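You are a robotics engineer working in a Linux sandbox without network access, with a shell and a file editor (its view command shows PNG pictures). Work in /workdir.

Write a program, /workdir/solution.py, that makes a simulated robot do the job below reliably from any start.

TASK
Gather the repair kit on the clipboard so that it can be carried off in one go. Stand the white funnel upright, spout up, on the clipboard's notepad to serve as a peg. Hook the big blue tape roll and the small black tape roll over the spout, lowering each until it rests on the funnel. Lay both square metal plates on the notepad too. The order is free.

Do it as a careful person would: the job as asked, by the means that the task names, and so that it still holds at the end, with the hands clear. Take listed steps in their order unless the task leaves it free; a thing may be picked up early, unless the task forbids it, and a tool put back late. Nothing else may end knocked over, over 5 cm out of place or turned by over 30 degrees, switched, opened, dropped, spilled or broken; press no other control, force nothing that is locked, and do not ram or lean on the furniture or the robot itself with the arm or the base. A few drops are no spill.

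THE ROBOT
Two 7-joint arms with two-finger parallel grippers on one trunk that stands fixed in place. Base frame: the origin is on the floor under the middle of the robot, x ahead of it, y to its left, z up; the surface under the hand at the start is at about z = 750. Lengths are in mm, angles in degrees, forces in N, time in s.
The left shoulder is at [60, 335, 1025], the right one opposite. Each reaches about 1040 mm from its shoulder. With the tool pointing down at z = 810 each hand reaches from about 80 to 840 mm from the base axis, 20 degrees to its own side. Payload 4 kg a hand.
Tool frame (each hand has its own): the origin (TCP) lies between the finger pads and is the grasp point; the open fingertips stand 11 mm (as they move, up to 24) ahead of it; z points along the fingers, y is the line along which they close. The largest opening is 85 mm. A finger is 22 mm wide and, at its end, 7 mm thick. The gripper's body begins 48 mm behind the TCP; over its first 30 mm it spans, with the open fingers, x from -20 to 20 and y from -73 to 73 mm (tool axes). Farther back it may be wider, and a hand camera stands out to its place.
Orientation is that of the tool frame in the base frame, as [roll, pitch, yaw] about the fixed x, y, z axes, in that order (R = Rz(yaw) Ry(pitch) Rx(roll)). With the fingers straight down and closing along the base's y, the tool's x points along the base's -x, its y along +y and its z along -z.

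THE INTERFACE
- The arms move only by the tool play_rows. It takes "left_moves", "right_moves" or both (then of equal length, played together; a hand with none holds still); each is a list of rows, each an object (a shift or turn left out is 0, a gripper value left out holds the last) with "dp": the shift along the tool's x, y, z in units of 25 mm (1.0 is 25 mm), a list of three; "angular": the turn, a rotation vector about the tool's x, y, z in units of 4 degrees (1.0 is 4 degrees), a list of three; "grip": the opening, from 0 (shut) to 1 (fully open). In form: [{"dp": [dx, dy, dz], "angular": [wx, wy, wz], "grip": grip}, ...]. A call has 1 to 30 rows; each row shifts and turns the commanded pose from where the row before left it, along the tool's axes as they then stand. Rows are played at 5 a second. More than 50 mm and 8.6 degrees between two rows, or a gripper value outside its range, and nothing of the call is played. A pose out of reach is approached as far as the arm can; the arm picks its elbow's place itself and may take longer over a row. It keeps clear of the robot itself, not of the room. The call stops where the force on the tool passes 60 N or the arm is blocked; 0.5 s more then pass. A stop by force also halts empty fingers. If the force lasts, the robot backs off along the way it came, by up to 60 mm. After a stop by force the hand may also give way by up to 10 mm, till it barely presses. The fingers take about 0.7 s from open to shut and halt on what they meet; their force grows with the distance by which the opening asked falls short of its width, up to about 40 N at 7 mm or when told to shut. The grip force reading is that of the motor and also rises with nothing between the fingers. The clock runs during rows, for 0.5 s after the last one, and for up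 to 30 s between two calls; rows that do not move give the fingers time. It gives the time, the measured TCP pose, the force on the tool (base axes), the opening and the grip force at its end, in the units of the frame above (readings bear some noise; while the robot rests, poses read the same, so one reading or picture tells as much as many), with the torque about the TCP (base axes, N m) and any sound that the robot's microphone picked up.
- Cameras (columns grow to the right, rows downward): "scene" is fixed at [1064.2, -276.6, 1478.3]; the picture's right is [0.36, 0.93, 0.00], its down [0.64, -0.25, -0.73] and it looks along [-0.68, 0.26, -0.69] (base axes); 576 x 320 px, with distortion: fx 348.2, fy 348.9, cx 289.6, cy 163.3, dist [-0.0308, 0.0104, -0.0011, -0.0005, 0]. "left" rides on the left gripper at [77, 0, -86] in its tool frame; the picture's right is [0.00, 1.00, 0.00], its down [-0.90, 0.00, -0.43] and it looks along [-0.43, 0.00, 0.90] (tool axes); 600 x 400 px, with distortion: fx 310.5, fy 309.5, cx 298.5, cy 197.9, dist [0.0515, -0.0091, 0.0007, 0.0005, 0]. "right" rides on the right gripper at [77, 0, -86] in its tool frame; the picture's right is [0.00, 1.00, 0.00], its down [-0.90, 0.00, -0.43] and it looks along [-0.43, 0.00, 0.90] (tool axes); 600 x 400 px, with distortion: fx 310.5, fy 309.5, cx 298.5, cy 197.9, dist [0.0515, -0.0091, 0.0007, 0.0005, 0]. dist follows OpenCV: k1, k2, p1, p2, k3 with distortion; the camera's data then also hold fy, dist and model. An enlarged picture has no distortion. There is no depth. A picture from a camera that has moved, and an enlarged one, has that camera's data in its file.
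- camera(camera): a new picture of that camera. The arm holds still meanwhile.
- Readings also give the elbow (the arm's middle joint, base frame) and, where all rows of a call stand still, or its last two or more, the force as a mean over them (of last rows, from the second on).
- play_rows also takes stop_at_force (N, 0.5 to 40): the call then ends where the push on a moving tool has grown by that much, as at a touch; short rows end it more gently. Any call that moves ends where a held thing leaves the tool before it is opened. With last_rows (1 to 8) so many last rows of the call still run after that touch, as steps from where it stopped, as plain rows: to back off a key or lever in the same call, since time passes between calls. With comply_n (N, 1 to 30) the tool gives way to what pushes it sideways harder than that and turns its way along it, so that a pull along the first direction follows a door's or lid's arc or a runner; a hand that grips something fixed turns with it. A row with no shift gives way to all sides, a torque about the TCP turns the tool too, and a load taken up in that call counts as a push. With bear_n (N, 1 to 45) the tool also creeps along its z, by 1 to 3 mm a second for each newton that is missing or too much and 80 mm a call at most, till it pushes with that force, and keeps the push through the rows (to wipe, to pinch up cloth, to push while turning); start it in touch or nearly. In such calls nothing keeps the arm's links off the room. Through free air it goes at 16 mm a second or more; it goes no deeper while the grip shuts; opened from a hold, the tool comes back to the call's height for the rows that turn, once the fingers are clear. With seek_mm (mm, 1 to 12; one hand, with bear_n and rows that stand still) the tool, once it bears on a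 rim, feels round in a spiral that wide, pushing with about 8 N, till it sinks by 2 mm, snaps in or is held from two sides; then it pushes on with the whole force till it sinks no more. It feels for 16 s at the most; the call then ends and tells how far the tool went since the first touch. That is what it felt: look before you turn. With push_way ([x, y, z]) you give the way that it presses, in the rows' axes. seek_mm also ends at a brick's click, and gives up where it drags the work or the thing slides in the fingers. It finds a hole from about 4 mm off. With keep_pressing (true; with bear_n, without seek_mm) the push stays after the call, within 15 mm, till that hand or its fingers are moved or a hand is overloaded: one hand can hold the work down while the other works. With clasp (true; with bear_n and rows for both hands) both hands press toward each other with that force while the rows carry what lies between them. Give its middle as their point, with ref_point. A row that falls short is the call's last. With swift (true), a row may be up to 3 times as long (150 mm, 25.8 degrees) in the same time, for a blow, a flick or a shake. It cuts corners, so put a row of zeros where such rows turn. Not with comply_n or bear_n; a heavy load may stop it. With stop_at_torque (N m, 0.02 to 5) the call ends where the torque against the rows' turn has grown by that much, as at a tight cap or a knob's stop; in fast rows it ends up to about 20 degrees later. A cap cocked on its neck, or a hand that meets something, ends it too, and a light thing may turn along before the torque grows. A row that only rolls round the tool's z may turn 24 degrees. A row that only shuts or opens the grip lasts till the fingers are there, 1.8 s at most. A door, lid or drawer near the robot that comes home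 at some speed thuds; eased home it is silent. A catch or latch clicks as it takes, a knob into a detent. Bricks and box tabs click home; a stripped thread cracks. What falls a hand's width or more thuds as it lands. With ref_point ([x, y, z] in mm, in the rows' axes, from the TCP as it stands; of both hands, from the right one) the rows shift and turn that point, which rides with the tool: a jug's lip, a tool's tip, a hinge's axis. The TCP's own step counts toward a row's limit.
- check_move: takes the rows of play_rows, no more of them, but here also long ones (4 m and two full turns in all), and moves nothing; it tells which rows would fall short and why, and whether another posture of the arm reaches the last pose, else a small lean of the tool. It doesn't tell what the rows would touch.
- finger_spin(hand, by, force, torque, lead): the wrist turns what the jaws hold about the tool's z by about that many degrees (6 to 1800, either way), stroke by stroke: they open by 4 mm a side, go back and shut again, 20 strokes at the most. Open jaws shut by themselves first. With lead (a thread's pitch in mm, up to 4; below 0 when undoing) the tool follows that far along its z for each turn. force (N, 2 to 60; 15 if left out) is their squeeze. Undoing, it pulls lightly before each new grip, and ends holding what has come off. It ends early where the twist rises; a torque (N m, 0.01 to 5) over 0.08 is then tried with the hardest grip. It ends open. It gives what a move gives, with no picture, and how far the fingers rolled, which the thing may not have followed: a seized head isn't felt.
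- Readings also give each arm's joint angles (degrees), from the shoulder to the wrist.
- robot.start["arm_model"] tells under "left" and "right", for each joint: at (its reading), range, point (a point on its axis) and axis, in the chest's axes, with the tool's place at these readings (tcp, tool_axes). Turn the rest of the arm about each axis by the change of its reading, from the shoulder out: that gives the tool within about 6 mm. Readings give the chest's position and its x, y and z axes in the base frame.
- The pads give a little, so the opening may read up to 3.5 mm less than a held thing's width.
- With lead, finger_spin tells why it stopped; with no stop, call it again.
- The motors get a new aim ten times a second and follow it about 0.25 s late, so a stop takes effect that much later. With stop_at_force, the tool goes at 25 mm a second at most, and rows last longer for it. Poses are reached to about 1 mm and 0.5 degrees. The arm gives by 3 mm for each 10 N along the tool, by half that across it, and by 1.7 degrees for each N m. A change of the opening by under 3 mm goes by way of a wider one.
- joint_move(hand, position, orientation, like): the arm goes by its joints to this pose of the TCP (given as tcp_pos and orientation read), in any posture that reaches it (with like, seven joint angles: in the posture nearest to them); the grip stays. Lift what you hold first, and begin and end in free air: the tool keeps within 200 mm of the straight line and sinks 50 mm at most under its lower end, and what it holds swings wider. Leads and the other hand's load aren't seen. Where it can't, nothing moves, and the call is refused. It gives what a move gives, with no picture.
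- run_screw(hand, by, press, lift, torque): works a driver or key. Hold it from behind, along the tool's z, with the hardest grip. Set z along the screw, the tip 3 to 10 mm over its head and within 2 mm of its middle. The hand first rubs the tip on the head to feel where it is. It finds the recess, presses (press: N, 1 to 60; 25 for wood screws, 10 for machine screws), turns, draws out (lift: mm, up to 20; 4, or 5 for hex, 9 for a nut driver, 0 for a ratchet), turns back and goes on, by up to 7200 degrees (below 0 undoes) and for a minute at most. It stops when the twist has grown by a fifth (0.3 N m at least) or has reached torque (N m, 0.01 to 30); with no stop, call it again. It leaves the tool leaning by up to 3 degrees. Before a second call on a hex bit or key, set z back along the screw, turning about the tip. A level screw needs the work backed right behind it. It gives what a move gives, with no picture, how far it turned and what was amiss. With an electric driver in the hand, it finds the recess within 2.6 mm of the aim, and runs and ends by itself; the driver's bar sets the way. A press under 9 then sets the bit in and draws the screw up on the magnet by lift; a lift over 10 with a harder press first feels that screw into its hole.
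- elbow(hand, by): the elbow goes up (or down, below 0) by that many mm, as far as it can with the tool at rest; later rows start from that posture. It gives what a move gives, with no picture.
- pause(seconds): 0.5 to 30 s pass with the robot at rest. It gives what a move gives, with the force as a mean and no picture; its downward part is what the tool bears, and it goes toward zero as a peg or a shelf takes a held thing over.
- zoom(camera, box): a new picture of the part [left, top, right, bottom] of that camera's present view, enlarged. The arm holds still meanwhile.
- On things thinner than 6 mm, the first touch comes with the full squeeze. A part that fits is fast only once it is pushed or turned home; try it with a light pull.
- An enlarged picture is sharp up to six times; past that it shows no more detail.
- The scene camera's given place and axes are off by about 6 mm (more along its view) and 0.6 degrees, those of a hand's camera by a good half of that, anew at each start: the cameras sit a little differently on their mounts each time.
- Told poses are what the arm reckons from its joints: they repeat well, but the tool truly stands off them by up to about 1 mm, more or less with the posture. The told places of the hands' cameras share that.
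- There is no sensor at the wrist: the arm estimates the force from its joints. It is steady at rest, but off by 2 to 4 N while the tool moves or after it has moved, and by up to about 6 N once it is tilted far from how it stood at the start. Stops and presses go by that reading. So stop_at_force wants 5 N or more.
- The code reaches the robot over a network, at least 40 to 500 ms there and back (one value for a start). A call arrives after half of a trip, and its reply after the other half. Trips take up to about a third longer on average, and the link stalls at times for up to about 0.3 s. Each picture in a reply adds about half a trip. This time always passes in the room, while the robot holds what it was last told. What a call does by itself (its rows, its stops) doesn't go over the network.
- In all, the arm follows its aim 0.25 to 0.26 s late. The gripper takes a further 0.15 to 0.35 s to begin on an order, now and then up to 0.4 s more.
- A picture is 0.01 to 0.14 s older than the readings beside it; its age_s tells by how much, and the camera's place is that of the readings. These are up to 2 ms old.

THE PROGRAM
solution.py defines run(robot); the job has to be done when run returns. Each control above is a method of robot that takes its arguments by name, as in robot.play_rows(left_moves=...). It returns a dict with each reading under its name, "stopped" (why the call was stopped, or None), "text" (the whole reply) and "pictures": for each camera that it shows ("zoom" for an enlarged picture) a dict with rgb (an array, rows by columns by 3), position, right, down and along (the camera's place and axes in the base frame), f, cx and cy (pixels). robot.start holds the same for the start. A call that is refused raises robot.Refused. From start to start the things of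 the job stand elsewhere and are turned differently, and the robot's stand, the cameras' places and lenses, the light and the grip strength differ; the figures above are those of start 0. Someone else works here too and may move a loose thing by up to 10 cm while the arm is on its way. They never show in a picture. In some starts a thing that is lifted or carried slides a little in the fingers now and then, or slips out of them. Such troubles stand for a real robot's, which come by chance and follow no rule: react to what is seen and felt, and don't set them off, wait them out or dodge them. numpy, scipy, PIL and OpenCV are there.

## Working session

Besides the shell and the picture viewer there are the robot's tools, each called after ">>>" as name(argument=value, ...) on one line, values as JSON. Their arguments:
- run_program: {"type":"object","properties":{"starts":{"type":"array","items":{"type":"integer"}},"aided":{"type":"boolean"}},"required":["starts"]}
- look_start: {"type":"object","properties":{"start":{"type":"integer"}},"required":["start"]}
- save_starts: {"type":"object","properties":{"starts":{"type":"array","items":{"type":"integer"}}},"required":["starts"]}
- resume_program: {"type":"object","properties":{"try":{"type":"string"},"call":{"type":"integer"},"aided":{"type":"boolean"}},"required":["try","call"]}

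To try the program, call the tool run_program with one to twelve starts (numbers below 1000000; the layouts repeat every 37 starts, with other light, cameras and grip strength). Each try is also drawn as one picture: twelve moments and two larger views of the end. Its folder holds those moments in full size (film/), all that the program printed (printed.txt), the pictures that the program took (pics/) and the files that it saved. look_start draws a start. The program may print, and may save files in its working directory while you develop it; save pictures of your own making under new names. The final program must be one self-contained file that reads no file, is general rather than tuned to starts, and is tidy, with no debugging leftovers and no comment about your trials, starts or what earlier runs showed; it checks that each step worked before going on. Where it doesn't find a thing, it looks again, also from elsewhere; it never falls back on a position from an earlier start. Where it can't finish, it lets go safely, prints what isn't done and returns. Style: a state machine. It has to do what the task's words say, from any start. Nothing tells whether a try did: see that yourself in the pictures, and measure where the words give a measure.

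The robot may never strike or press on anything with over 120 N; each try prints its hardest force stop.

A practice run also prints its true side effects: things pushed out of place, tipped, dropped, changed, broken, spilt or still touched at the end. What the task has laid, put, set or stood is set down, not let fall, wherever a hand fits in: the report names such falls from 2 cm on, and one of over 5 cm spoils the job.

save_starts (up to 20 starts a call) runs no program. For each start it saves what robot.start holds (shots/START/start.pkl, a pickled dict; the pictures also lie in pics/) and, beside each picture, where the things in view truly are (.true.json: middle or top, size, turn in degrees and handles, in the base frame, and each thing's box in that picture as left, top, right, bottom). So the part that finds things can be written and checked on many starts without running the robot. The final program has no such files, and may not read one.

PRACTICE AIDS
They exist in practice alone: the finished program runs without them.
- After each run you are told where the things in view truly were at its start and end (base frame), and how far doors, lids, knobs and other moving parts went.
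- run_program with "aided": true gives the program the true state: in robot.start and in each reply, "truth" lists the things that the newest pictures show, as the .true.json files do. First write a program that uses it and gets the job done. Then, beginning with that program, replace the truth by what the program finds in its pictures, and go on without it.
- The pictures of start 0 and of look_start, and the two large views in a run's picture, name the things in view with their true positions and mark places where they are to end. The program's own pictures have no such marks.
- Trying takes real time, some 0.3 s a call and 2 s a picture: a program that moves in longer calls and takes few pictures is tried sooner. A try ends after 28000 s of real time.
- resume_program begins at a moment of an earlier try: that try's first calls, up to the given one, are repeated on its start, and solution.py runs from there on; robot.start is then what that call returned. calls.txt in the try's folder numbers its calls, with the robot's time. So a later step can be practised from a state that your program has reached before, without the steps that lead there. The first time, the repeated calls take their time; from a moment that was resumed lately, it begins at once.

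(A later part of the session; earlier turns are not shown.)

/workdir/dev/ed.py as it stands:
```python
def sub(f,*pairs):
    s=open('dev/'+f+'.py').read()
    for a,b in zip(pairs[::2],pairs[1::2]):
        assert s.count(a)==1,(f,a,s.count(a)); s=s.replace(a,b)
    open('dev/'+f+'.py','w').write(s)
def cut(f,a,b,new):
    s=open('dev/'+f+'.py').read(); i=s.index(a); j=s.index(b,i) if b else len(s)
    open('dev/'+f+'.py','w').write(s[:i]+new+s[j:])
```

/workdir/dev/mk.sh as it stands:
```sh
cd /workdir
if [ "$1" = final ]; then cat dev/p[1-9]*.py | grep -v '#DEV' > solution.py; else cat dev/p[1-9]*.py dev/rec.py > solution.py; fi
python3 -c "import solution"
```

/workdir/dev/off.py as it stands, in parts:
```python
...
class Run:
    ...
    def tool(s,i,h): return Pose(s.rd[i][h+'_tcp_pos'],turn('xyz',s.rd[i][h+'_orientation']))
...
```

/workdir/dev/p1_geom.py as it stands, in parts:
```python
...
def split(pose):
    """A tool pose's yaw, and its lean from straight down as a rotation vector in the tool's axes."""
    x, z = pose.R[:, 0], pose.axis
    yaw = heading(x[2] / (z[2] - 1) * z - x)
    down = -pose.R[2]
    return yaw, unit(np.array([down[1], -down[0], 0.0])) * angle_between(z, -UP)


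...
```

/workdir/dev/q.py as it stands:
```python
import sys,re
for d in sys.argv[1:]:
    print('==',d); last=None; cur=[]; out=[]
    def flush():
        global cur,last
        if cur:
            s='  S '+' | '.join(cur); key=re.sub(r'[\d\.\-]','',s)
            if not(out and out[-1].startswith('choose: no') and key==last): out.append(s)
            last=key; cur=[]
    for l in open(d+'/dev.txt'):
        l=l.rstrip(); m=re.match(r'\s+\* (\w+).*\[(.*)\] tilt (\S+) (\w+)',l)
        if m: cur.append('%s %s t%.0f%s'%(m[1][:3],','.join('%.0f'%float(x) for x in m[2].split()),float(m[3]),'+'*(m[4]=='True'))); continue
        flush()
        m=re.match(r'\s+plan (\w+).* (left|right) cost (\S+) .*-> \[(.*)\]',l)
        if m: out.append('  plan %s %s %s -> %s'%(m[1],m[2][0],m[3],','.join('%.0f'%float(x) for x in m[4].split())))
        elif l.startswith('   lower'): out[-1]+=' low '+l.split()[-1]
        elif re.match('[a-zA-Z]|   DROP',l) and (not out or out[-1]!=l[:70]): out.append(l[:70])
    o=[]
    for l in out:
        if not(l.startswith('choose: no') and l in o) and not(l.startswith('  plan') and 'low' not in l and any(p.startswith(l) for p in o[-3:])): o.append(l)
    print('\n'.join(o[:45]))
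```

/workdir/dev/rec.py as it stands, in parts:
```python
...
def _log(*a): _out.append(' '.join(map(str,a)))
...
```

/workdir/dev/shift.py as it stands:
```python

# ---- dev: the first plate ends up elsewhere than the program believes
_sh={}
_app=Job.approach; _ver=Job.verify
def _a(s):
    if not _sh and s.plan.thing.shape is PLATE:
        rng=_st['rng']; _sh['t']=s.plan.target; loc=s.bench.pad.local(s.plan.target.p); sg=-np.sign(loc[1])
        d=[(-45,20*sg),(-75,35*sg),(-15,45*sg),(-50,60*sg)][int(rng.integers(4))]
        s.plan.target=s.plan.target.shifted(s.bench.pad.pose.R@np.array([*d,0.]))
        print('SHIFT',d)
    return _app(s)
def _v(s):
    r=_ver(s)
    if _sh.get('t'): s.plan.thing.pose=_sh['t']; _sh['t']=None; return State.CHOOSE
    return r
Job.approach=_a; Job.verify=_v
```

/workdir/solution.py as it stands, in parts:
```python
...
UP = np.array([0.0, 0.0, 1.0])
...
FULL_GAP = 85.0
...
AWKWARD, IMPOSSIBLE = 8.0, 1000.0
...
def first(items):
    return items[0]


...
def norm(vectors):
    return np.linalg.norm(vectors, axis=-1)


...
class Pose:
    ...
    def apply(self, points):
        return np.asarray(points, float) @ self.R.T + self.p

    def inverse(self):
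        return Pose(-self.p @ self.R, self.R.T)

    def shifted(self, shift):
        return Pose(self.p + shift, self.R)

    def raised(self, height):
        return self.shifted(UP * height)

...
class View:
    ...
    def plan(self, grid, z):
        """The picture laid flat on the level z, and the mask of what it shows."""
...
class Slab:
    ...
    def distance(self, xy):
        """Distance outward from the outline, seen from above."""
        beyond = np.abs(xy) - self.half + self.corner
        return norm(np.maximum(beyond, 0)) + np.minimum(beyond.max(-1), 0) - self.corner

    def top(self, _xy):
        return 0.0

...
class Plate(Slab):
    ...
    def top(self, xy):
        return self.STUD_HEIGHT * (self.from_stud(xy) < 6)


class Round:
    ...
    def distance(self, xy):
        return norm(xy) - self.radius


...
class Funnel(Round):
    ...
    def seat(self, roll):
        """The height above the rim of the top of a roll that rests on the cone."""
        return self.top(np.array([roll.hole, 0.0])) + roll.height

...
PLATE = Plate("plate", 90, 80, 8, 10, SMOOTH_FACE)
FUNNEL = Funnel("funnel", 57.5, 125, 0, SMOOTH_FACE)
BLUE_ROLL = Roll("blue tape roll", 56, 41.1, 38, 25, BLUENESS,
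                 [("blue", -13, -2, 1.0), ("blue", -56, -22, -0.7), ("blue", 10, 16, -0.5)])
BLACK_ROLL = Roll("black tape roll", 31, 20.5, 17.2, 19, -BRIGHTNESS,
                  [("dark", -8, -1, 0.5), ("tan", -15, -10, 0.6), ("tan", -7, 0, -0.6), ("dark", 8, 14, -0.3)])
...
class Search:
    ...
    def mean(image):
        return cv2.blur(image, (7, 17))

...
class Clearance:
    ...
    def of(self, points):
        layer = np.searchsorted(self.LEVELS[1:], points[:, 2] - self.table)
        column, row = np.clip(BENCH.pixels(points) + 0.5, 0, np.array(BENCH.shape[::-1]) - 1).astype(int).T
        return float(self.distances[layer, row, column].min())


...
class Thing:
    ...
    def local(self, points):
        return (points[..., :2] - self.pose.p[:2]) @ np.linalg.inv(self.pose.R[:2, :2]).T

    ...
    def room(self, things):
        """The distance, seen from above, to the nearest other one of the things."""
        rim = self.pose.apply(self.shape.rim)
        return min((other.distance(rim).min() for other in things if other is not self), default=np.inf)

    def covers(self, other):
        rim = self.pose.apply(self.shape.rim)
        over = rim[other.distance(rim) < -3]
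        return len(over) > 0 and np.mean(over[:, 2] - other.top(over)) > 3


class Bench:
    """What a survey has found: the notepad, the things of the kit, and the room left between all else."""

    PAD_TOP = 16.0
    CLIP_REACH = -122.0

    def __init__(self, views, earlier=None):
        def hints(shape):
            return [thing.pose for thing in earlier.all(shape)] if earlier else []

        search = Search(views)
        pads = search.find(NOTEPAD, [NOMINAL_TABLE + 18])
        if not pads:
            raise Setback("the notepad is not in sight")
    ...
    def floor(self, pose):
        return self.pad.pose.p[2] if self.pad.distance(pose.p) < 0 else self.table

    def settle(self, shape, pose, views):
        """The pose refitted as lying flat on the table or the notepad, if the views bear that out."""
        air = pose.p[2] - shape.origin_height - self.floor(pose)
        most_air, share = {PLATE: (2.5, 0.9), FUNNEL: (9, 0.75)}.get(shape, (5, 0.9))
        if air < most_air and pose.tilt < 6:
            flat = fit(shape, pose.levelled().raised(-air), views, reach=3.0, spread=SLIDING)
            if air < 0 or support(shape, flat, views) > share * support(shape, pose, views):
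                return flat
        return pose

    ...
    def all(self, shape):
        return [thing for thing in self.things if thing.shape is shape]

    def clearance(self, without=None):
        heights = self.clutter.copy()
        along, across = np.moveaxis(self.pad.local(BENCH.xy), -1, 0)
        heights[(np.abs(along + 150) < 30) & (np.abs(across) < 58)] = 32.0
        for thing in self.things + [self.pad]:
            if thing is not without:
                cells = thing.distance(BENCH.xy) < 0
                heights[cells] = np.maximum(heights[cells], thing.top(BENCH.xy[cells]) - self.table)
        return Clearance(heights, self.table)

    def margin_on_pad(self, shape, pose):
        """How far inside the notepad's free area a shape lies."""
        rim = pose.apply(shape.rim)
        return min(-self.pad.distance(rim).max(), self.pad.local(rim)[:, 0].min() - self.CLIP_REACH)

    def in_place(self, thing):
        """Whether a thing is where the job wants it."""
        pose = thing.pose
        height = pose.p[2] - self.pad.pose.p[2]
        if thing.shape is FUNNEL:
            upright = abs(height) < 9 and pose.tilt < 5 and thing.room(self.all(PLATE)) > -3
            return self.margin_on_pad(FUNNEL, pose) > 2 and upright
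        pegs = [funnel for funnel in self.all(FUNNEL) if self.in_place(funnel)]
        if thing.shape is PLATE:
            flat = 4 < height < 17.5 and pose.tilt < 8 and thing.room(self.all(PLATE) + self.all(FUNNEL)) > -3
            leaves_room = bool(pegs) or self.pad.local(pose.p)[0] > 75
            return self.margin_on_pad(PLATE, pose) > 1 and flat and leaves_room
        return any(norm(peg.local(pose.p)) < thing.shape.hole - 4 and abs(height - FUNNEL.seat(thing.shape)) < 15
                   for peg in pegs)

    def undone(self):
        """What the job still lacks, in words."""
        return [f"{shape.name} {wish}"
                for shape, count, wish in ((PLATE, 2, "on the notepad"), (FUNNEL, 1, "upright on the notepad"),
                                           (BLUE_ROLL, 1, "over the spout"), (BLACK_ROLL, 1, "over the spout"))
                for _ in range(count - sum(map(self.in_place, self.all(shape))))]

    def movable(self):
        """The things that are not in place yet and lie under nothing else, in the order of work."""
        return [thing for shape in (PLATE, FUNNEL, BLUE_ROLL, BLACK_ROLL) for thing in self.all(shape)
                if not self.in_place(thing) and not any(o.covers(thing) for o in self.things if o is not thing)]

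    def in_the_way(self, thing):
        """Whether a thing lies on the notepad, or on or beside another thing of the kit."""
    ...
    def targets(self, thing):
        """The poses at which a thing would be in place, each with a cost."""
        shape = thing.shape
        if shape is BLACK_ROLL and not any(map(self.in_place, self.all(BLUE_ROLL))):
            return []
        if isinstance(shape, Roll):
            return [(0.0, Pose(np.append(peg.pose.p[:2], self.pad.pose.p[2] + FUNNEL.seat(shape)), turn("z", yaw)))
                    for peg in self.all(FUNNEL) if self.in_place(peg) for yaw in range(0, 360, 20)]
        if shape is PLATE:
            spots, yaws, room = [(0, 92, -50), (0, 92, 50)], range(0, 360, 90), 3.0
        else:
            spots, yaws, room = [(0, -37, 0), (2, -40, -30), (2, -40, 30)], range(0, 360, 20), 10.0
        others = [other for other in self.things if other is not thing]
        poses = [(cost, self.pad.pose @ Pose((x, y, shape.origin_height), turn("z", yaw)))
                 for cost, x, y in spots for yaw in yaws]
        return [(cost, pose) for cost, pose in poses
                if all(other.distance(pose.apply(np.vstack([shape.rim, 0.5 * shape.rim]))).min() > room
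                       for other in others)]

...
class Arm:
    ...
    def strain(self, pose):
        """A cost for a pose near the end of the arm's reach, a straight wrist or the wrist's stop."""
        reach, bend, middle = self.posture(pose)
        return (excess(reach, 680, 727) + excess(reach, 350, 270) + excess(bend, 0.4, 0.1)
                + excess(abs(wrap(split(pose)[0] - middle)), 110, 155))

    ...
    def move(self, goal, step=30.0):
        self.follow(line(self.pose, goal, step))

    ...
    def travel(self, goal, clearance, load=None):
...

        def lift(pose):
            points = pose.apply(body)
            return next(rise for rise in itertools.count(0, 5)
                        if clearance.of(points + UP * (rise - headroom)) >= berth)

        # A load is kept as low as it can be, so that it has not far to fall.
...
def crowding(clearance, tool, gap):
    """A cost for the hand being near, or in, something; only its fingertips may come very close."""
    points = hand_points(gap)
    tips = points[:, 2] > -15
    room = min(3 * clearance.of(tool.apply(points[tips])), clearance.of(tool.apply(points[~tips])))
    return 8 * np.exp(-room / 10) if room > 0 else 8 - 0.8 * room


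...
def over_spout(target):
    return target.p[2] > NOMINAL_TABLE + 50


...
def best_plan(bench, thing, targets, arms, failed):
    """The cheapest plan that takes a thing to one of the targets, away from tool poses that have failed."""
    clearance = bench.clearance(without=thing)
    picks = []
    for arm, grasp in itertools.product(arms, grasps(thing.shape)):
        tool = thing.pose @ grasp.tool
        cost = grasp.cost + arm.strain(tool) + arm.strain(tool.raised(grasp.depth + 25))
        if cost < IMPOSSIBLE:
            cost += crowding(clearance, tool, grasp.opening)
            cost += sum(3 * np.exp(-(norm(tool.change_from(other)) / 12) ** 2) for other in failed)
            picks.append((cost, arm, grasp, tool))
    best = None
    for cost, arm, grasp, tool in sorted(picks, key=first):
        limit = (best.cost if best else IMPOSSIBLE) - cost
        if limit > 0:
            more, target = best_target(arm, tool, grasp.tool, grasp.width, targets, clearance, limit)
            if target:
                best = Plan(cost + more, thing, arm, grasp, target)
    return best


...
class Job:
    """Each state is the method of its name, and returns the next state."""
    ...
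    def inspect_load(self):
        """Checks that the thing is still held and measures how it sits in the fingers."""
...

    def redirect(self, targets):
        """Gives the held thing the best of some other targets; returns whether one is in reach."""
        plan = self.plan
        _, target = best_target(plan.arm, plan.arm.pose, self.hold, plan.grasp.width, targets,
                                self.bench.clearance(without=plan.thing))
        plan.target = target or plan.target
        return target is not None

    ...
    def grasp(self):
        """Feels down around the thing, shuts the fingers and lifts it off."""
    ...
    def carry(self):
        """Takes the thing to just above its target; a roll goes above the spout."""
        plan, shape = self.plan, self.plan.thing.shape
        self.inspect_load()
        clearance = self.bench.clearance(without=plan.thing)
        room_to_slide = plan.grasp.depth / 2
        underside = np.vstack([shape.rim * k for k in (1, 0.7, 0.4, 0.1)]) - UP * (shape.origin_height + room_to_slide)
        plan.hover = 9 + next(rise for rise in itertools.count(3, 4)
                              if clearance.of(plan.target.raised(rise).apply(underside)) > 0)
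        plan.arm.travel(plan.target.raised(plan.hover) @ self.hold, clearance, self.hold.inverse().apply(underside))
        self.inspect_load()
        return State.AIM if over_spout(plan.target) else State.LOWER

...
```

```bash
cd /workdir && python3 - <<'E'
import sys; sys.path.insert(0,'dev')
from ed import sub,cut
sub('p6_bench','''    def settle(self, shape, pose, views):
''','''    def air_under(self, shape, pose):
        return pose.p[2] - shape.origin_height - self.floor(pose)

    def settle(self, shape, pose, views):
''','''        air = pose.p[2] - shape.origin_height - self.floor(pose)
        most_air''','''        air = self.air_under(shape, pose)
        most_air''','''    CLIP_REACH = -122.0
''','''    # Along the notepad: the clip, then the funnel's part, and beyond the divide the two plates side by side.
    CLIP_REACH, DIVIDE = -122.0, 33.0
''','''        if shape is BLACK_ROLL and not any(map(self.in_place, self.all(BLUE_ROLL))):
            return []
''','''        too_early = shape is BLACK_ROLL and not any(map(self.in_place, self.all(BLUE_ROLL)))
        if too_early or any(map(self.may_hide_plate, self.all(PLATE) + self.all(FUNNEL))):
            return []
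''')
cut('p6_bench','    def in_place(self, thing):','    def undone(self):','''    def may_hide_plate(self, thing):
        """Whether a plate is out of sight while this thing is propped up on the notepad."""
        most_air = 2.0 + (PLATE.STUD_HEIGHT if thing.shape is PLATE else 0.0)
        propped = thing.pose.tilt > 3.5 or self.air_under(thing.shape, thing.pose) > most_air
        return len(self.all(PLATE)) < 2 and self.pad.distance(thing.pose.p) < 0 and propped

    def takes_others_room(self, thing):
        """Whether a plate or the funnel reaches into the notepad's part for a thing that has yet to come."""
        along, across = self.pad.local(thing.pose.apply(thing.shape.rim)).T
        to_come = [other.shape for other in self.things if self.margin_on_pad(other.shape, other.pose) < 1]
        if thing.shape is FUNNEL:
            return PLATE in to_come and along.max() > self.DIVIDE
        return (FUNNEL in to_come and along.min() < self.DIVIDE
                or PLATE in to_come and min(across.max(), -across.min()) > 1)

    def in_place(self, thing):
        """Whether a thing is where the job wants it."""
        shape, pose = thing.shape, thing.pose
        height = pose.p[2] - self.pad.pose.p[2]
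        if isinstance(shape, Roll):
            hooked = any(self.in_place(peg) and norm(peg.local(pose.p)) < shape.hole - 4 for peg in self.all(FUNNEL))
            return hooked and abs(height - FUNNEL.seat(shape)) < 15
        lowest, highest, most_tilt = (4, 17.5, 8) if shape is PLATE else (-9, 9, 5)
        flat = lowest < height < highest and pose.tilt < most_tilt and not self.may_hide_plate(thing)
        apart = thing.room(self.all(PLATE) + self.all(FUNNEL)) > -3 and not self.takes_others_room(thing)
        return self.margin_on_pad(shape, pose) > 1 and flat and apart

''')
sub('p8_job','''    def redirect(self, targets):
''','''    def unhook(self):
        """Lifts a held roll straight up for as long as it is round the spout."""
        arm, shape = self.plan.arm, self.plan.thing.shape
        held = arm.pose @ self.hold.inverse()
        for funnel in self.bench.all(FUNNEL):
            overlap = funnel.pose.p[2] + FUNNEL.height - (held.p[2] - shape.height)
            if isinstance(shape, Roll) and norm(funnel.local(held.p)) < shape.radius and overlap > -10:
                arm.move(arm.pose.raised(overlap + 20), step=10)

    def redirect(self, targets):
''','''        plan, shape = self.plan, self.plan.thing.shape
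        self.inspect_load()
''','''        plan, shape = self.plan, self.plan.thing.shape
        self.unhook()
        self.inspect_load()
''')
E
sed -i 's/d=\[(-45,20\*sg),(-75,35\*sg),(-15,45\*sg),(-50,60\*sg)\]\[int(rng.integers(4))\]/d=[(-45,20*sg),(-75,35*sg),(-15,45*sg),(-50,60*sg)][int(rng.integers(4))]; d=tuple(map(int,d))/' dev/shift.py
cat >> dev/rec.py <<'E'
_seen=set()
def print(*a):
    _log(*a); t=' '.join(map(str,a))[:100]
    if not t.startswith(' ') and t not in _seen: _seen.add(t); _b.print(t)
E
sh dev/mk.sh && cat dev/shift.py >> solution.py && echo 'Job.MOST_SETBACKS=8; Job.MOST_STEPS=160' >> solution.py && python3 -c "import solution"
```

```text
(no output)
```

>>> run_program(starts=[1015,1018,1024], aided=true)

```text
start 1015: the program ran to its end; ended at 501 s after 246 calls; force stops 0; side effects: none; picture: runs/022_start1015/film.png
truly, at the start (base frame, mm): funnel middle [701.0, -299.0, 812.0], turned -177.0 degrees; notepad middle [488.0, -310.0, 760.0], turned 94.0 degrees; masking tape middle [460.0, -7.0, 762.0], turned 86.0 degrees; insulating tape middle [753.0, -71.0, 759.0], turned 8.0 degrees; adapter plate middle [606.0, 89.0, 757.0], turned 71.0 degrees; adapter plate middle [486.0, 206.0, 757.0], turned 50.0 degrees; clipboard clip middle [501.0, -444.0, 769.0], turned to -0.4 degrees (shut 0.0, open 45.0); clipboard middle [497.0, -325.0, 756.0], turned 92.0 degrees; black air line middle [455.0, 252.0, 753.0]; spray bottle trigger middle [837.0, 200.0, 975.0], turned to -0.0 degrees (shut 0.0, open 20.0); lid middle [830.0, -330.0, 829.0], turned 90.0 degrees; spray bottle middle [800.0, 200.0, 885.0], turned -180.0 degrees; hex key middle [740.0, 20.0, 752.0], turned 100.0 degrees; sprinkle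 jar middle [830.0, -330.0, 791.0], turned 90.0 degrees; lid middle [880.0, 100.0, 958.0], turned 90.0 degrees
truly, at the end (base frame, mm): funnel middle [477.0, -348.0, 828.0], turned 175.0 degrees; notepad middle [488.0, -310.0, 760.0], turned 94.0 degrees; masking tape middle [488.0, -348.0, 811.0], turned 86.0 degrees; insulating tape middle [486.0, -349.0, 837.0], turned 5.0 degrees; adapter plate middle [433.0, -223.0, 773.0], turned 94.0 degrees; adapter plate middle [532.0, -214.0, 773.0], turned 94.0 degrees; clipboard clip middle [501.0, -444.0, 769.0], turned to -0.4 degrees (shut 0.0, open 45.0); grey data lead middle [571.0, -805.0, 752.0]
truly, parts that move: clipboard clip turns from 0 (shut) to 45 (open) degrees: -0.4 at the start, -0.6 to -0.4 on the way, -0.4 at the end; spray bottle trigger turns from 0 (shut) to 20 (open) degrees: -0 at the start, -0 to -0 on the way, -0 at the end; dial turns from 0 (shut) to 355 (open) degrees: 0 at the start, 0 to 0 on the way, 0 at the end; kitchen scale tare button slides from 0 (shut) to 2 (open) mm: -0 at the start, -0 to -0 on the way, -0 at the end
SHIFT (-15, -45)
carry: stopped in row 10 (right hand): the held thing left the tool; the commanded pose is now the m
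approach: the plate is not where it was expected
The repair kit is gathered on the clipboard.

start 1018: the program ran to its end; ended at 574 s after 266 calls; force stops 0; side effects: none; picture: runs/022_start1018/film.png
truly, at the start (base frame, mm): funnel middle [735.0, -160.0, 812.0], turned -90.0 degrees; notepad middle [438.0, -260.0, 760.0], turned 94.0 degrees; masking tape middle [457.0, -27.0, 762.0], turned 5.0 degrees; insulating tape middle [618.0, -20.0, 759.0], turned 103.0 degrees; adapter plate middle [371.0, 114.0, 757.0], turned 74.0 degrees; adapter plate middle [518.0, 216.0, 757.0], turned 8.0 degrees; clipboard middle [447.0, -275.0, 756.0], turned 92.0 degrees; clipboard clip middle [451.0, -394.0, 769.0], turned to -0.4 degrees (shut 0.0, open 45.0); lid middle [780.0, -280.0, 829.0], turned 90.0 degrees; spray bottle trigger middle [787.0, 250.0, 975.0], turned to -0.0 degrees (shut 0.0, open 20.0); lid middle [830.0, 150.0, 958.0], turned 90.0 degrees; black air line middle [405.0, 302.0, 753.0]; sprinkle jar middle [780.0, -280.0, 791.0], turned 90.0 degrees; spray bottle middle [750.0, 250.0, 885.0], turned -180.0 degrees; lid middle [850.0, 50.0, 958.0], turned 90.0 degrees; hex key middle [690.0, 70.0, 752.0], turned 100.0 degrees
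truly, at the end (base frame, mm): funnel middle [450.0, -310.0, 828.0], turned -96.0 degrees; notepad middle [438.0, -260.0, 760.0], turned 94.0 degrees; masking tape middle [449.0, -299.0, 812.0], turned 5.0 degrees; insulating tape middle [451.0, -301.0, 837.0], turned 102.0 degrees; adapter plate middle [481.0, -165.0, 773.0], turned 3.0 degrees; adapter plate middle [381.0, -171.0, 773.0], turned 4.0 degrees; grey data lead middle [521.0, -755.0, 752.0]; clipboard clip middle [451.0, -394.0, 769.0], turned to -0.4 degrees (shut 0.0, open 45.0); black air line middle [405.0, 302.0, 753.0]
truly, parts that move: clipboard clip turns from 0 (shut) to 45 (open) degrees: -0.4 at the start, -0.6 to -0.4 on the way, -0.4 at the end; spray bottle trigger turns from 0 (shut) to 20 (open) degrees: -0 at the start, -0 to -0 on the way, -0 at the end; dial turns from 0 (shut) to 355 (open) degrees: 0 at the start, 0 to 0 on the way, 0 at the end
SHIFT (-50, -60)
verify: the plate is not where it was expected
The repair kit is gathered on the clipboard.

start 1024: the program ran to its end; ended at 577 s after 292 calls; force stops 0; side effects: none; picture: runs/022_start1024/film.png
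truly, at the start (base frame, mm): funnel middle [669.0, -269.0, 812.0], turned -102.0 degrees; notepad middle [438.0, -260.0, 760.0], turned 94.0 degrees; masking tape middle [393.0, -26.0, 762.0], turned -179.0 degrees; insulating tape middle [590.0, 20.0, 759.0], turned -121.0 degrees; adapter plate middle [401.0, 107.0, 757.0], turned 108.0 degrees; adapter plate middle [423.0, 243.0, 757.0], turned -173.0 degrees; clipboard middle [447.0, -275.0, 756.0], turned 92.0 degrees; lid middle [830.0, 150.0, 958.0], turned 90.0 degrees; spray bottle trigger middle [787.0, 250.0, 975.0], turned to -0.0 degrees (shut 0.0, open 20.0); clipboard clip middle [451.0, -394.0, 769.0], turned to -0.4 degrees (shut 0.0, open 45.0); lid middle [850.0, 50.0, 958.0], turned 90.0 degrees; hex key middle [690.0, 70.0, 752.0], turned 100.0 degrees; spray bottle middle [750.0, 250.0, 885.0], turned -180.0 degrees; lid middle [780.0, -280.0, 829.0], turned 90.0 degrees; chocolate mix bottle middle [830.0, 150.0, 856.0], turned 90.0 degrees; vanilla mix bottle middle [850.0, 50.0, 856.0], turned 90.0 degrees
truly, at the end (base frame, mm): funnel middle [437.0, -308.0, 828.0], turned -115.0 degrees; notepad middle [438.0, -260.0, 760.0], turned 94.0 degrees; masking tape middle [441.0, -299.0, 811.0], turned -175.0 degrees; insulating tape middle [442.0, -299.0, 837.0], turned -121.0 degrees; adapter plate middle [386.0, -170.0, 773.0], turned -177.0 degrees; adapter plate middle [481.0, -166.0, 773.0], turned -176.0 degrees; grey data lead middle [521.0, -755.0, 752.0]; clipboard clip middle [451.0, -394.0, 769.0], turned to -0.4 degrees (shut 0.0, open 45.0); black air line middle [405.0, 302.0, 753.0]
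truly, parts that move: spray bottle trigger turns from 0 (shut) to 20 (open) degrees: -0 at the start, -0 to -0 on the way, -0 at the end; clipboard clip turns from 0 (shut) to 45 (open) degrees: -0.4 at the start, -0.6 to -0.4 on the way, -0.4 at the end; dial turns from 0 (shut) to 355 (open) degrees: 0 at the start, 0 to 0 on the way, 0 at the end; kitchen scale tare button slides from 0 (shut) to 2 (open) mm: -0 at the start, -0 to -0 on the way, -0 at the end
SHIFT (-45, -20)
approach: the funnel is not where it was expected
approach: the plate is not where it was expected
The repair kit is gathered on the clipboard.
```

```bash
cd /workdir && cat > dev/unhook.py <<'E'

# ---- dev: funnel believed elsewhere once; later the rolls have to come off again
_u={'phase':0}
_sur=Job.survey; _inp=Bench.in_place
def _s(s):
    r=_sur(s); b=s.bench
    if _u['phase']==0 and any(map(b.in_place,b.all(FUNNEL))):
        f=b.all(FUNNEL)[0]; f.pose=f.pose.shifted(b.pad.pose.R@np.array([-8,_st['rng'].choice([-32,32]),0.])); _u['phase']=1; print('FAKE funnel shift')
    elif _u['phase']==1 and not b.undone(): _u['phase']=2; print('FAKE funnel wrong')
    elif _u['phase']==2 and not any(over_spout(t.pose) for t in b.things): _u['phase']=3; print('FAKE over')
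    return r
Job.survey=_s
Bench.in_place=lambda b,t: _inp(b,t) and not(_u['phase']==2 and t.shape is FUNNEL)
Job.MOST_SETBACKS=6; Job.MOST_STEPS=160
E
sh dev/mk.sh && cat dev/unhook.py >> solution.py && python3 -c "import solution"
```

```text
(no output)
```

>>> run_program(starts=[1005,1014], aided=true)

```text
start 1005: the program ran to its end; ended at 726 s after 335 calls; force stops 0; side effects: none; picture: runs/023_start1005/film.png
truly, at the start (base frame, mm): funnel middle [663.0, -248.0, 812.0], turned 107.0 degrees; notepad middle [438.0, -260.0, 760.0], turned 94.0 degrees; masking tape middle [354.0, 7.0, 762.0], turned -75.0 degrees; insulating tape middle [654.0, -106.0, 759.0], turned 10.0 degrees; adapter plate middle [517.0, 105.0, 757.0], turned -151.0 degrees; adapter plate middle [479.0, 261.0, 757.0], turned -128.0 degrees; clipboard clip middle [451.0, -394.0, 769.0], turned to -0.4 degrees (shut 0.0, open 45.0); clipboard middle [447.0, -275.0, 756.0], turned 92.0 degrees; lid middle [780.0, -280.0, 829.0], turned 90.0 degrees; sprinkle jar middle [780.0, -280.0, 791.0], turned 90.0 degrees; black air line middle [407.0, 304.0, 753.0]
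truly, at the end (base frame, mm): funnel middle [435.0, -290.0, 828.0], turned 99.0 degrees; notepad middle [438.0, -260.0, 760.0], turned 94.0 degrees; masking tape middle [437.0, -300.0, 812.0], turned -74.0 degrees; insulating tape middle [438.0, -300.0, 837.0], turned 9.0 degrees; adapter plate middle [381.0, -171.0, 773.0], turned -177.0 degrees; adapter plate middle [482.0, -166.0, 773.0], turned -88.0 degrees; grey data lead middle [521.0, -755.0, 752.0]; clipboard clip middle [451.0, -394.0, 769.0], turned to -0.4 degrees (shut 0.0, open 45.0); black air line middle [407.0, 304.0, 753.0]
truly, parts that move: clipboard clip turns from 0 (shut) to 45 (open) degrees: -0.4 at the start, -0.6 to -0.4 on the way, -0.4 at the end; spray bottle trigger turns from 0 (shut) to 20 (open) degrees: -0 at the start, -0 to -0 on the way, -0 at the end; dial turns from 0 (shut) to 355 (open) degrees: 0 at the start, 0 to 0 on the way, 0 at the end; kitchen scale tare button slides from 0 (shut) to 2 (open) mm: -0 at the start, -0 to -0 on the way, -0 at the end
FAKE funnel shift
aim: the spout is not under the roll
FAKE funnel wrong
approach: the black tape roll is not where it was expected
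Not done: funnel upright on the notepad; blue tape roll over the spout; black tape roll over the spo

start 1014: the program ran to its end; ended at 863 s after 408 calls; force stops 0; side effects: none; picture: runs/023_start1014/film.png
truly, at the start (base frame, mm): funnel middle [760.0, -95.0, 812.0], turned 104.0 degrees; notepad middle [488.0, -260.0, 760.0], turned 94.0 degrees; masking tape middle [532.0, 123.0, 762.0], turned -122.0 degrees; insulating tape middle [635.0, -10.0, 759.0], turned 13.0 degrees; adapter plate middle [380.0, 133.0, 757.0], turned 18.0 degrees; adapter plate middle [418.0, 261.0, 757.0], turned -5.0 degrees; black air line middle [455.0, 301.0, 753.0]; clipboard middle [497.0, -275.0, 756.0], turned 92.0 degrees; clipboard clip middle [501.0, -395.0, 769.0], turned to -0.4 degrees (shut 0.0, open 45.0); spray bottle middle [800.0, 250.0, 885.0], turned 180.0 degrees; hex key middle [740.0, 70.0, 752.0], turned 100.0 degrees
truly, at the end (base frame, mm): funnel middle [490.0, -283.0, 828.0], turned 98.0 degrees; notepad middle [488.0, -260.0, 760.0], turned 93.0 degrees; masking tape middle [490.0, -293.0, 811.0], turned -141.0 degrees; insulating tape middle [492.0, -293.0, 837.0], turned 12.0 degrees; adapter plate middle [534.0, -163.0, 773.0], turned 3.0 degrees; adapter plate middle [435.0, -171.0, 773.0], turned 4.0 degrees; grey data lead middle [571.0, -755.0, 752.0]; clipboard clip middle [501.0, -395.0, 769.0], turned to -0.4 degrees (shut 0.0, open 45.0); black air line middle [455.0, 301.0, 753.0]
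truly, parts that move: clipboard clip turns from 0 (shut) to 45 (open) degrees: -0.4 at the start, -0.4 to -0.4 on the way, -0.4 at the end; dial turns from 0 (shut) to 355 (open) degrees: 0 at the start, 0 to 0 on the way, 0 at the end
FAKE funnel shift
aim: the spout is not under the roll
FAKE funnel wrong
approach: the black tape roll is not where it was expected
FAKE over
The repair kit is gathered on the clipboard.
```

```bash
cd /workdir && for s in 1005 1014; do echo == $s; sed -n '/FAKE funnel wrong/,$p' runs/023_start$s/dev.txt | grep 'track\|plan\|^[a-zA-Z]\|   lower' | cut -c1-135 | head -24; done; python3 - <<'E'
import glob,re,numpy as np
v=[]
for f in sorted(glob.glob('/workdir/runs/*/dev.txt')):
    if int(f.split('/')[3][:3])<10: continue
    st=None
    for l in open(f):
        if l.startswith('> '): st=l.split()[1]
        m=re.match(r'\s+track black tape roll 0 (\S+)',l)
        if m and st=='verify': v.append(float(m[1]))
print(np.sort(v))
E
```

```text
== 1005
FAKE funnel wrong
   plan black tape roll left cost 1.4 [1.3 7.1 5.6] yaw 81 [-2.7 28.2  0. ] -> [500.  100.  769.4] yaw 80 cpu 0.4
      track black tape roll 0 0.52 [ 437.9 -299.8  846.5] tilt 2.6
      retrack black tape roll 0 0.61 [ 439.1 -298.8  865.6] tilt 3.3
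approach: the black tape roll is not where it was expected
   plan black tape roll left cost 1.7 [3.6 6.3 5.6] yaw 61 [-2.4 29.5  0. ] -> [480.  100.  769.5] yaw 60 cpu 0.4
      track black tape roll 0 0.52 [ 437.9 -299.3  846.7] tilt 2.8
      retrack black tape roll 0 0.64 [ 439.2 -298.5  865.9] tilt 2.4
approach: the black tape roll is not where it was expected
   plan black tape roll right cost 1.6 [ 1.3 -7.1  5.6] yaw -81 [ 2.2 28.3  0. ] -> [500.  100.  769.4] yaw -80 cpu 0.4
      track black tape roll 0 0.53 [ 437.7 -299.9  846.4] tilt 2.2
      retrack black tape roll 0 0.61 [ 438.5 -300.6  865.4] tilt 1.9
approach: the black tape roll is not where it was expected
   plan black tape roll right cost 2.0 [ 3.6 -6.3  5.6] yaw -61 [ 2.4 29.   0. ] -> [480.  100.  769.3] yaw -60 cpu 0.4
      track black tape roll 0 0.54 [ 437.7 -300.   846.4] tilt 2.5
      retrack black tape roll 0 0.6 [ 438.7 -300.4  865.6] tilt 1.7
approach: the black tape roll is not where it was expected
   plan black tape roll left cost 2.0 [-1.3  7.1  5.6] yaw 101 [-2.7 27.7  0. ] -> [480.  100.  769.5] yaw 70 cpu 0.5
      track black tape roll 0 0.53 [ 437.9 -299.4  847. ] tilt 2.6
      retrack black tape roll 0 0.64 [ 438.6 -298.2  865.6] tilt 2.9
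approach: the black tape roll is not where it was expected
   plan black tape roll right cost 2.2 [-1.3 -7.1  5.6] yaw -101 [ 2.5 27.5  0. ] -> [500.  100.  769.2] yaw -70 cpu 0.4
      track black tape roll 0 0.52 [ 437.6 -300.   846.2] tilt 2.4
      retrack black tape roll 0 0.62 [ 438.3 -300.8  865.6] tilt 2.3
== 1014
FAKE funnel wrong
   plan black tape roll left cost 1.4 [1.3 7.1 5.6] yaw 80 [-0.5 28.8  0. ] -> [520.   80.  769.2] yaw 80 cpu 0.4
      track black tape roll 0 0.59 [ 489.  -296.8  846.5] tilt 1.0
      retrack black tape roll 0 0.73 [ 489.5 -296.7  851.3] tilt 14.6
approach: the black tape roll is not where it was expected
   plan black tape roll left cost 1.8 [-3.6  6.3  5.6] yaw 120 [-1.  28.5  0. ] -> [520.  80. 769.] yaw 90 cpu 0.5
      track black tape roll 0 0.6 [ 488.8 -296.7  846.2] tilt 1.1
      retrack black tape roll 0 0.74 [ 489.3 -296.7  851.7] tilt 14.4
approach: the black tape roll is not where it was expected
   plan black tape roll right cost 1.9 [ 3.6 -6.3  5.6] yaw -60 [ 1.2 27.5  0. ] -> [520.  100.  769.1] yaw -60 cpu 0.4
      track black tape roll 0 0.5 [ 489.1 -297.9  846.2] tilt 1.3
      retrack black tape roll 0 0.69 [ 488.5 -297.7  851.8] tilt 2.6
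      track black tape roll 0 0.65 [ 489.1 -295.8  851.8] tilt 2.6
   lower True -0.7
      track black tape roll 0 0.94 [520.5 100.4 769.1] tilt 0.0
   plan blue tape roll right cost 15.2 [46.9 14.8 15.3] yaw -60 [ 1.5 27.9  0. ] -> [640.   20.  775.2] yaw -90 cpu 0.6
      track blue tape roll 0 0.97 [ 490.7 -298.1  824.5] tilt 1.7
      track blue tape roll 0 0.9 [ 483.5 -292.1  824.4] tilt 1.7
   lower True -0.6
      track blue tape roll 0 0.97 [640.3  20.2 775.1] tilt 0.0
FAKE over
   plan blue tape roll left cost 0.0 [-47.9   1.2  11.3] yaw 100 [ 0. 27.  0.] -> [ 485.4 -293.5  823.5] yaw 100 cpu 0.2
      track blue tape roll 0 0.97 [639.7  21.6 775. ] tilt 0.0
      track blue tape roll 0 0.97 [639.8  22.  775.1] tilt 0.0
[0.53 0.57 0.59 0.61 0.61 0.63 0.69 0.7  0.7  0.71 0.72 0.73 0.75 0.76
 0.76 0.77 0.77 0.77 0.78 0.78 0.78 0.79 0.79 0.79 0.79 0.8  0.8  0.8
 0.81 0.81 0.81 0.81 0.82 0.83 0.84 0.85 0.86 0.86 0.87 0.94 0.94]
```

```bash
cd /workdir && python3 - <<'E'
import sys; sys.path.insert(0,'dev')
from ed import sub
sub('p8_job','''        if backing < 0.6:
''','''        # On the funnel, the black roll's outer edge hardly shows against the shade inside the blue roll.
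        good = 0.45 if shape is BLACK_ROLL and over_spout(pose) else 0.6
        if backing < good:
''','''        if backing < 0.5 or norm(''','''        if backing < good - 0.1 or norm(''')
E
sh dev/mk.sh && cat dev/unhook.py >> solution.py && python3 -c "import solution"; sed -n '/def track/,/thing.pose = pose/p' dev/p8_job.py | grep -v '#DEV'
```

```text
    def track(self):
        """Corrects the planned thing's pose from a close view, and checks that it is still about there."""
        thing, views = self.plan.thing, [self.plan.arm.look()]
        shape = thing.shape
        pose = fit(shape, thing.pose, views, reach=5.0, spread=SLIDING)
        backing = support(shape, pose, views)
        # On the funnel, the black roll's outer edge hardly shows against the shade inside the blue roll.
        good = 0.45 if shape is BLACK_ROLL and over_spout(pose) else 0.6
        if backing < good:
            backing, pose = best_fit(shape, pose, views)
            pose = self.bench.settle(shape, pose, views)
        if backing < good - 0.1 or norm(pose.change_from(thing.pose)) > 10:
            self.failed.append(self.plan.pick)
            raise Setback(f"the {shape.name} is not where it was expected")
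        thing.pose = pose
```

>>> run_program(starts=[1005], aided=true)

```text
start 1005: the program ran to its end; ended at 1176 s after 564 calls; force stops 0; side effects: none; picture: runs/024_start1005/film.png
truly, at the start (base frame, mm): funnel middle [663.0, -248.0, 812.0], turned 107.0 degrees; notepad middle [438.0, -260.0, 760.0], turned 94.0 degrees; masking tape middle [354.0, 7.0, 762.0], turned -75.0 degrees; insulating tape middle [654.0, -106.0, 759.0], turned 10.0 degrees; adapter plate middle [517.0, 105.0, 757.0], turned -151.0 degrees; adapter plate middle [479.0, 261.0, 757.0], turned -128.0 degrees; clipboard clip middle [451.0, -394.0, 769.0], turned to -0.4 degrees (shut 0.0, open 45.0); clipboard middle [447.0, -275.0, 756.0], turned 92.0 degrees; lid middle [780.0, -280.0, 829.0], turned 90.0 degrees; sprinkle jar middle [780.0, -280.0, 791.0], turned 90.0 degrees; black air line middle [407.0, 304.0, 753.0]
truly, at the end (base frame, mm): funnel middle [454.0, -264.0, 836.0], turned 83.0 degrees; notepad middle [418.0, -286.0, 760.0], turned 94.0 degrees; masking tape middle [452.0, -272.0, 818.0], turned -97.0 degrees; insulating tape middle [500.0, 100.0, 759.0], turned 9.0 degrees; adapter plate middle [362.0, -198.0, 773.0], turned 93.0 degrees; adapter plate middle [464.0, -185.0, 773.0], turned -85.0 degrees; grey data lead middle [521.0, -755.0, 752.0]; clipboard clip middle [433.0, -420.0, 769.0], turned to -0.4 degrees (shut 0.0, open 45.0); black air line middle [407.0, 304.0, 753.0]
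truly, parts that move: clipboard clip turns from 0 (shut) to 45 (open) degrees: -0.4 at the start, -0.6 to -0.4 on the way, -0.4 at the end; spray bottle trigger turns from 0 (shut) to 20 (open) degrees: -0 at the start, -0 to -0 on the way, -0 at the end; dial turns from 0 (shut) to 355 (open) degrees: 0 at the start, 0 to 0 on the way, 0 at the end; kitchen scale tare button slides from 0 (shut) to 2 (open) mm: -0 at the start, -0 to -0 on the way, -0 at the end
FAKE funnel shift
aim: the spout is not under the roll
FAKE funnel wrong
approach: the blue tape roll is not where it was expected
Not done: plate on the notepad; funnel upright on the notepad; blue tape roll over the spout; black
```

```bash
cd /workdir && python3 dev/q.py runs/024_start1005 | sed -n '/FAKE funnel wrong/,$p'; sed -n '/FAKE funnel wrong/,$p' runs/024_start1005/dev.txt | grep '^> \|track blue\|held blue\|   gap\|plan blue\|notepad' | cut -c1-140 | sed -n '10,52p'
```

```text
FAKE funnel wrong
  plan black r 1.6 -> 500,100,770 low -0.5
  S pla 483,-166,775 t0+ | pla 379,-170,775 t0+ | blu 441,-300,824 t3 | bla 500,100,770 t0 | fun 444,-299,767 t0
  plan blue l 16.3 -> 640,0,776
approach: the blue tape roll is not where it was expected
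  S pla 482,-166,774 t0+ | pla 378,-171,774 t0+ | blu 453,-297,823 t1 | bla 500,100,769 t0 | fun 454,-297,767 t0
  plan funnel r 0.0 -> 600,0,750 low 0.2
  S pla 525,-91,769 t15 | pla 377,-170,774 t0+ | blu 600,4,807 t1 | bla 500,100,769 t0 | fun 601,4,750 t0
  plan plate l 3.6 -> 483,-164,774 low -1.3
  plan funnel r 0.1 -> 441,-296,766 low 11.5
  S pla 359,-197,776 t4 | blu 444,-283,830 t7 | bla 500,100,769 t0 | fun 443,-291,773 t1
  plan plate l 2.5 -> 640,-20,758 low -2.4
  S pla 642,-21,758 t0 | blu 444,-283,830 t7 | bla 500,100,769 t0 | fun 442,-290,771 t2
  plan blue l 11.9 -> 420,-20,776
approach: the blue tape roll is not where it was expected
  S pla 642,-21,758 t0 | pla 461,-192,774 t0 | blu 445,-297,829 t6 | bla 500,100,769 t0 | fun 443,-290,772 t7
  plan plate l 1.6 -> 362,-197,774 low -1.9
  S pla 362,-197,774 t0+ | pla 460,-192,774 t0 | blu 445,-296,829 t6 | bla 500,100,769 t0 | fun 443,-290,772 t7
  plan blue r 5.6 -> 640,-20,775
approach: the blue tape roll is not where it was expected
  S pla 362,-197,775 t0+ | pla 460,-190,775 t0 | blu 448,-286,830 t7 | bla 500,100,770 t0 | fun 446,-280,772 t7
  plan blue r 7.5 -> 640,-40,776
approach: the blue tape roll is not where it was expected
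  S pla 363,-197,774 t0+ | pla 461,-190,774 t0 | blu 447,-285,830 t7 | bla 500,100,769 t0 | fun 446,-278,773 t7
  plan blue r 9.4 -> 640,-40,775
approach: the blue tape roll is not where it was expected
  S pla 362,-198,774 t0+ | pla 460,-189,774 t0 | blu 448,-285,830 t7 | bla 500,100,769 t0 | fun 446,-279,773 t7
  plan blue r 6.4 -> 640,-20,775
approach: the blue tape roll is not where it was expected
Not done: plate on the notepad; funnel upright on the notepad; blue ta
> survey call 237 t 445.7
      notepad 0.7 0.99 [ 438.3 -259.3  766.6] tilt 0.2
      notepad 0.49 0.55 [ 842.9 -522.6  761.9] tilt 3.0
> choose call 257 t 483.8
   plan blue tape roll left cost 16.3 [-10.6 -48.   15.3] yaw -180 [ 0.2 30.4  0. ] -> [640.    0.  775.6] yaw 180 cpu 0.6
> approach call 257 t 483.8
      track blue tape roll 0 0.97 [ 441.1 -299.5  823.9] tilt 3.4
      track blue tape roll 0 0.93 [ 448.5 -299.4  823.9] tilt 3.4
> recover call 262 t 505.1
> survey call 262 t 505.1
      notepad 0.68 0.97 [ 438.6 -259.1  766.3] tilt 0.4
> choose call 282 t 546.1
> approach call 282 t 546.1
> grasp call 287 t 569.3
   gap 17.5 [-24.4, 28.9, -39.9, 108.7, 23.7, 51.1, 52.6] [-0.2 -0.3  0.2  0.2 -0.2 -0. ]
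> carry call 292 t 579.1
> lower call 295 t 583.6
   gap 17.5 [19.1, 57.6, -32.2, 55.6, 28.3, 73.6, 33.5] [-0.2 -0.3  0.2  0.2 -0.2 -0. ]
> release call 297 t 586.9
> verify call 299 t 590.3
> survey call 302 t 593.3
      notepad 0.74 0.84 [ 438.3 -259.2  766.3] tilt 0.5
> choose call 322 t 631.4
> approach call 322 t 631.4
> grasp call 327 t 654.1
   gap 80.4 [16.8, 60.7, -43.3, 73.6, 35.0, 48.3, 22.1] [ 0.1  2.   2.3 -0.7  0.1  0.7]
> carry call 332 t 661.8
> lower call 335 t 664.2
   gap 80.4 [37.6, 68.6, -37.8, 48.5, 35.9, 71.8, 18.9] [ 3.1 -0.4  0.7 -1.1  0.5 -1.4]
> release call 337 t 667.7
> verify call 339 t 670.3
> choose call 341 t 671.3
> approach call 341 t 671.3
> grasp call 346 t 684.6
   gap 18.0 [16.7, 58.6, -40.3, 54.1, 34.9, 77.2, 50.3] [ 0.2  0.6  0.4 -0.2 -0.3  0.4]
> carry call 351 t 693.8
> lower call 354 t 698.3
   gap 18.0 [-29.2, 30.8, -48.7, 111.6, 30.2, 50.8, 57.9] [ 0.2  0.6  0.4 -0.2 -0.3  0.4]
> release call 356 t 702.0
> verify call 358 t 705.4
> survey call 361 t 708.2
      notepad 0.7 0.98 [ 418.7 -284.8  766.4] tilt 0.6
> choose call 381 t 745.9
```

```bash
cd /workdir && python3 - <<'E'
import sys; sys.path.insert(0,'dev')
from ed import sub,cut
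sub('p6_bench','''    def covers(self, other):
        rim = self.pose.apply(self.shape.rim)
        over = rim[other.distance(rim) < -3]
        return len(over) > 0 and np.mean(over[:, 2] - other.top(over)) > 3
''','''    def hangs_on(self, other):
        """Whether this is a roll that is round the spout of the other thing and rests on its cone."""
        if not isinstance(self.shape, Roll) or other.shape is not FUNNEL:
            return False
        above_seat = self.pose.p[2] - other.pose.p[2] - FUNNEL.seat(self.shape)
        return norm(other.local(self.pose.p)) < self.shape.hole - 4 and abs(above_seat) < 15

    def rides(self, other):
        """Whether this goes along when the other thing is moved; the blue roll leaves the spout free to grasp."""
        return self.shape is BLUE_ROLL and self.hangs_on(other)

    def blocks(self, other):
        """Whether this lies on the other thing and has to be taken off first."""
        rim = self.pose.apply(self.shape.rim)
        over = rim[other.distance(rim) < -3]
        return len(over) > 0 and np.mean(over[:, 2] - other.top(over)) > 3 and not self.rides(other)
''','''            if thing is not without:
''','''            if without is None or not (thing is without or thing.rides(without)):
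''','''        height = pose.p[2] - self.pad.pose.p[2]
        if isinstance(shape, Roll):
            hooked = any(self.in_place(peg) and norm(peg.local(pose.p)) < shape.hole - 4 for peg in self.all(FUNNEL))
            return hooked and abs(height - FUNNEL.seat(shape)) < 15
''','''        if isinstance(shape, Roll):
            return any(thing.hangs_on(peg) and self.in_place(peg) for peg in self.all(FUNNEL))
        height = pose.p[2] - self.pad.pose.p[2]
''','''                if not self.in_place(thing) and not any(o.covers(thing) for o in self.things if o is not thing)]
''','''                if not self.in_place(thing)
                and not any(other.blocks(thing) or thing.rides(other) for other in self.things if other is not thing)]
''')
sub('p7_arm','''        def lift(pose):
            points = pose.apply(body)
            return next(rise for rise in itertools.count(0, 5)
                        if clearance.of(points + UP * (rise - headroom)) >= berth)
''','''        def is_clear(points):
            """The berth is no wider than the way's ends allow, but low things are never brushed."""
            among_low_things = points[:, 2].min() < clearance.table + 35
            return clearance.of(points) >= (max(berth, 10.0) if among_low_things else berth)

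        def lift(pose):
            points = pose.apply(body)
            return next(rise for rise in itertools.count(0, 5) if is_clear(points + UP * (rise - headroom)))
''')
sub('p8_job','''        cost = grasp.cost + arm.strain(tool) + arm.strain(tool.raised(grasp.depth + 25))
        if cost < IMPOSSIBLE:
            cost += crowding(clearance, tool, grasp.opening)
''','''        above = tool.raised(grasp.depth + 22)
        cost = grasp.cost + arm.strain(tool) + arm.strain(above)
        if cost < IMPOSSIBLE:
            cost += max(crowding(clearance, tool, grasp.opening), crowding(clearance, above, FULL_GAP))
''')
s=open('dev/unhook.py').read()
s=s.replace("not any(over_spout(t.pose) for t in b.things)","any(b.pad.distance(t.pose.p)>0 for t in b.all(FUNNEL))")
s=s.replace("_u={'phase':0}","_u={'phase':1}")
open('dev/unhook.py','w').write(s)
E
grep -n "covers" dev/p[1-8]*.py; sh dev/mk.sh && cat dev/unhook.py >> solution.py && python3 -c "import solution"
```

```text
dev/p6_bench.py:22:    """A step did not work; the state machine recovers and looks again."""
```

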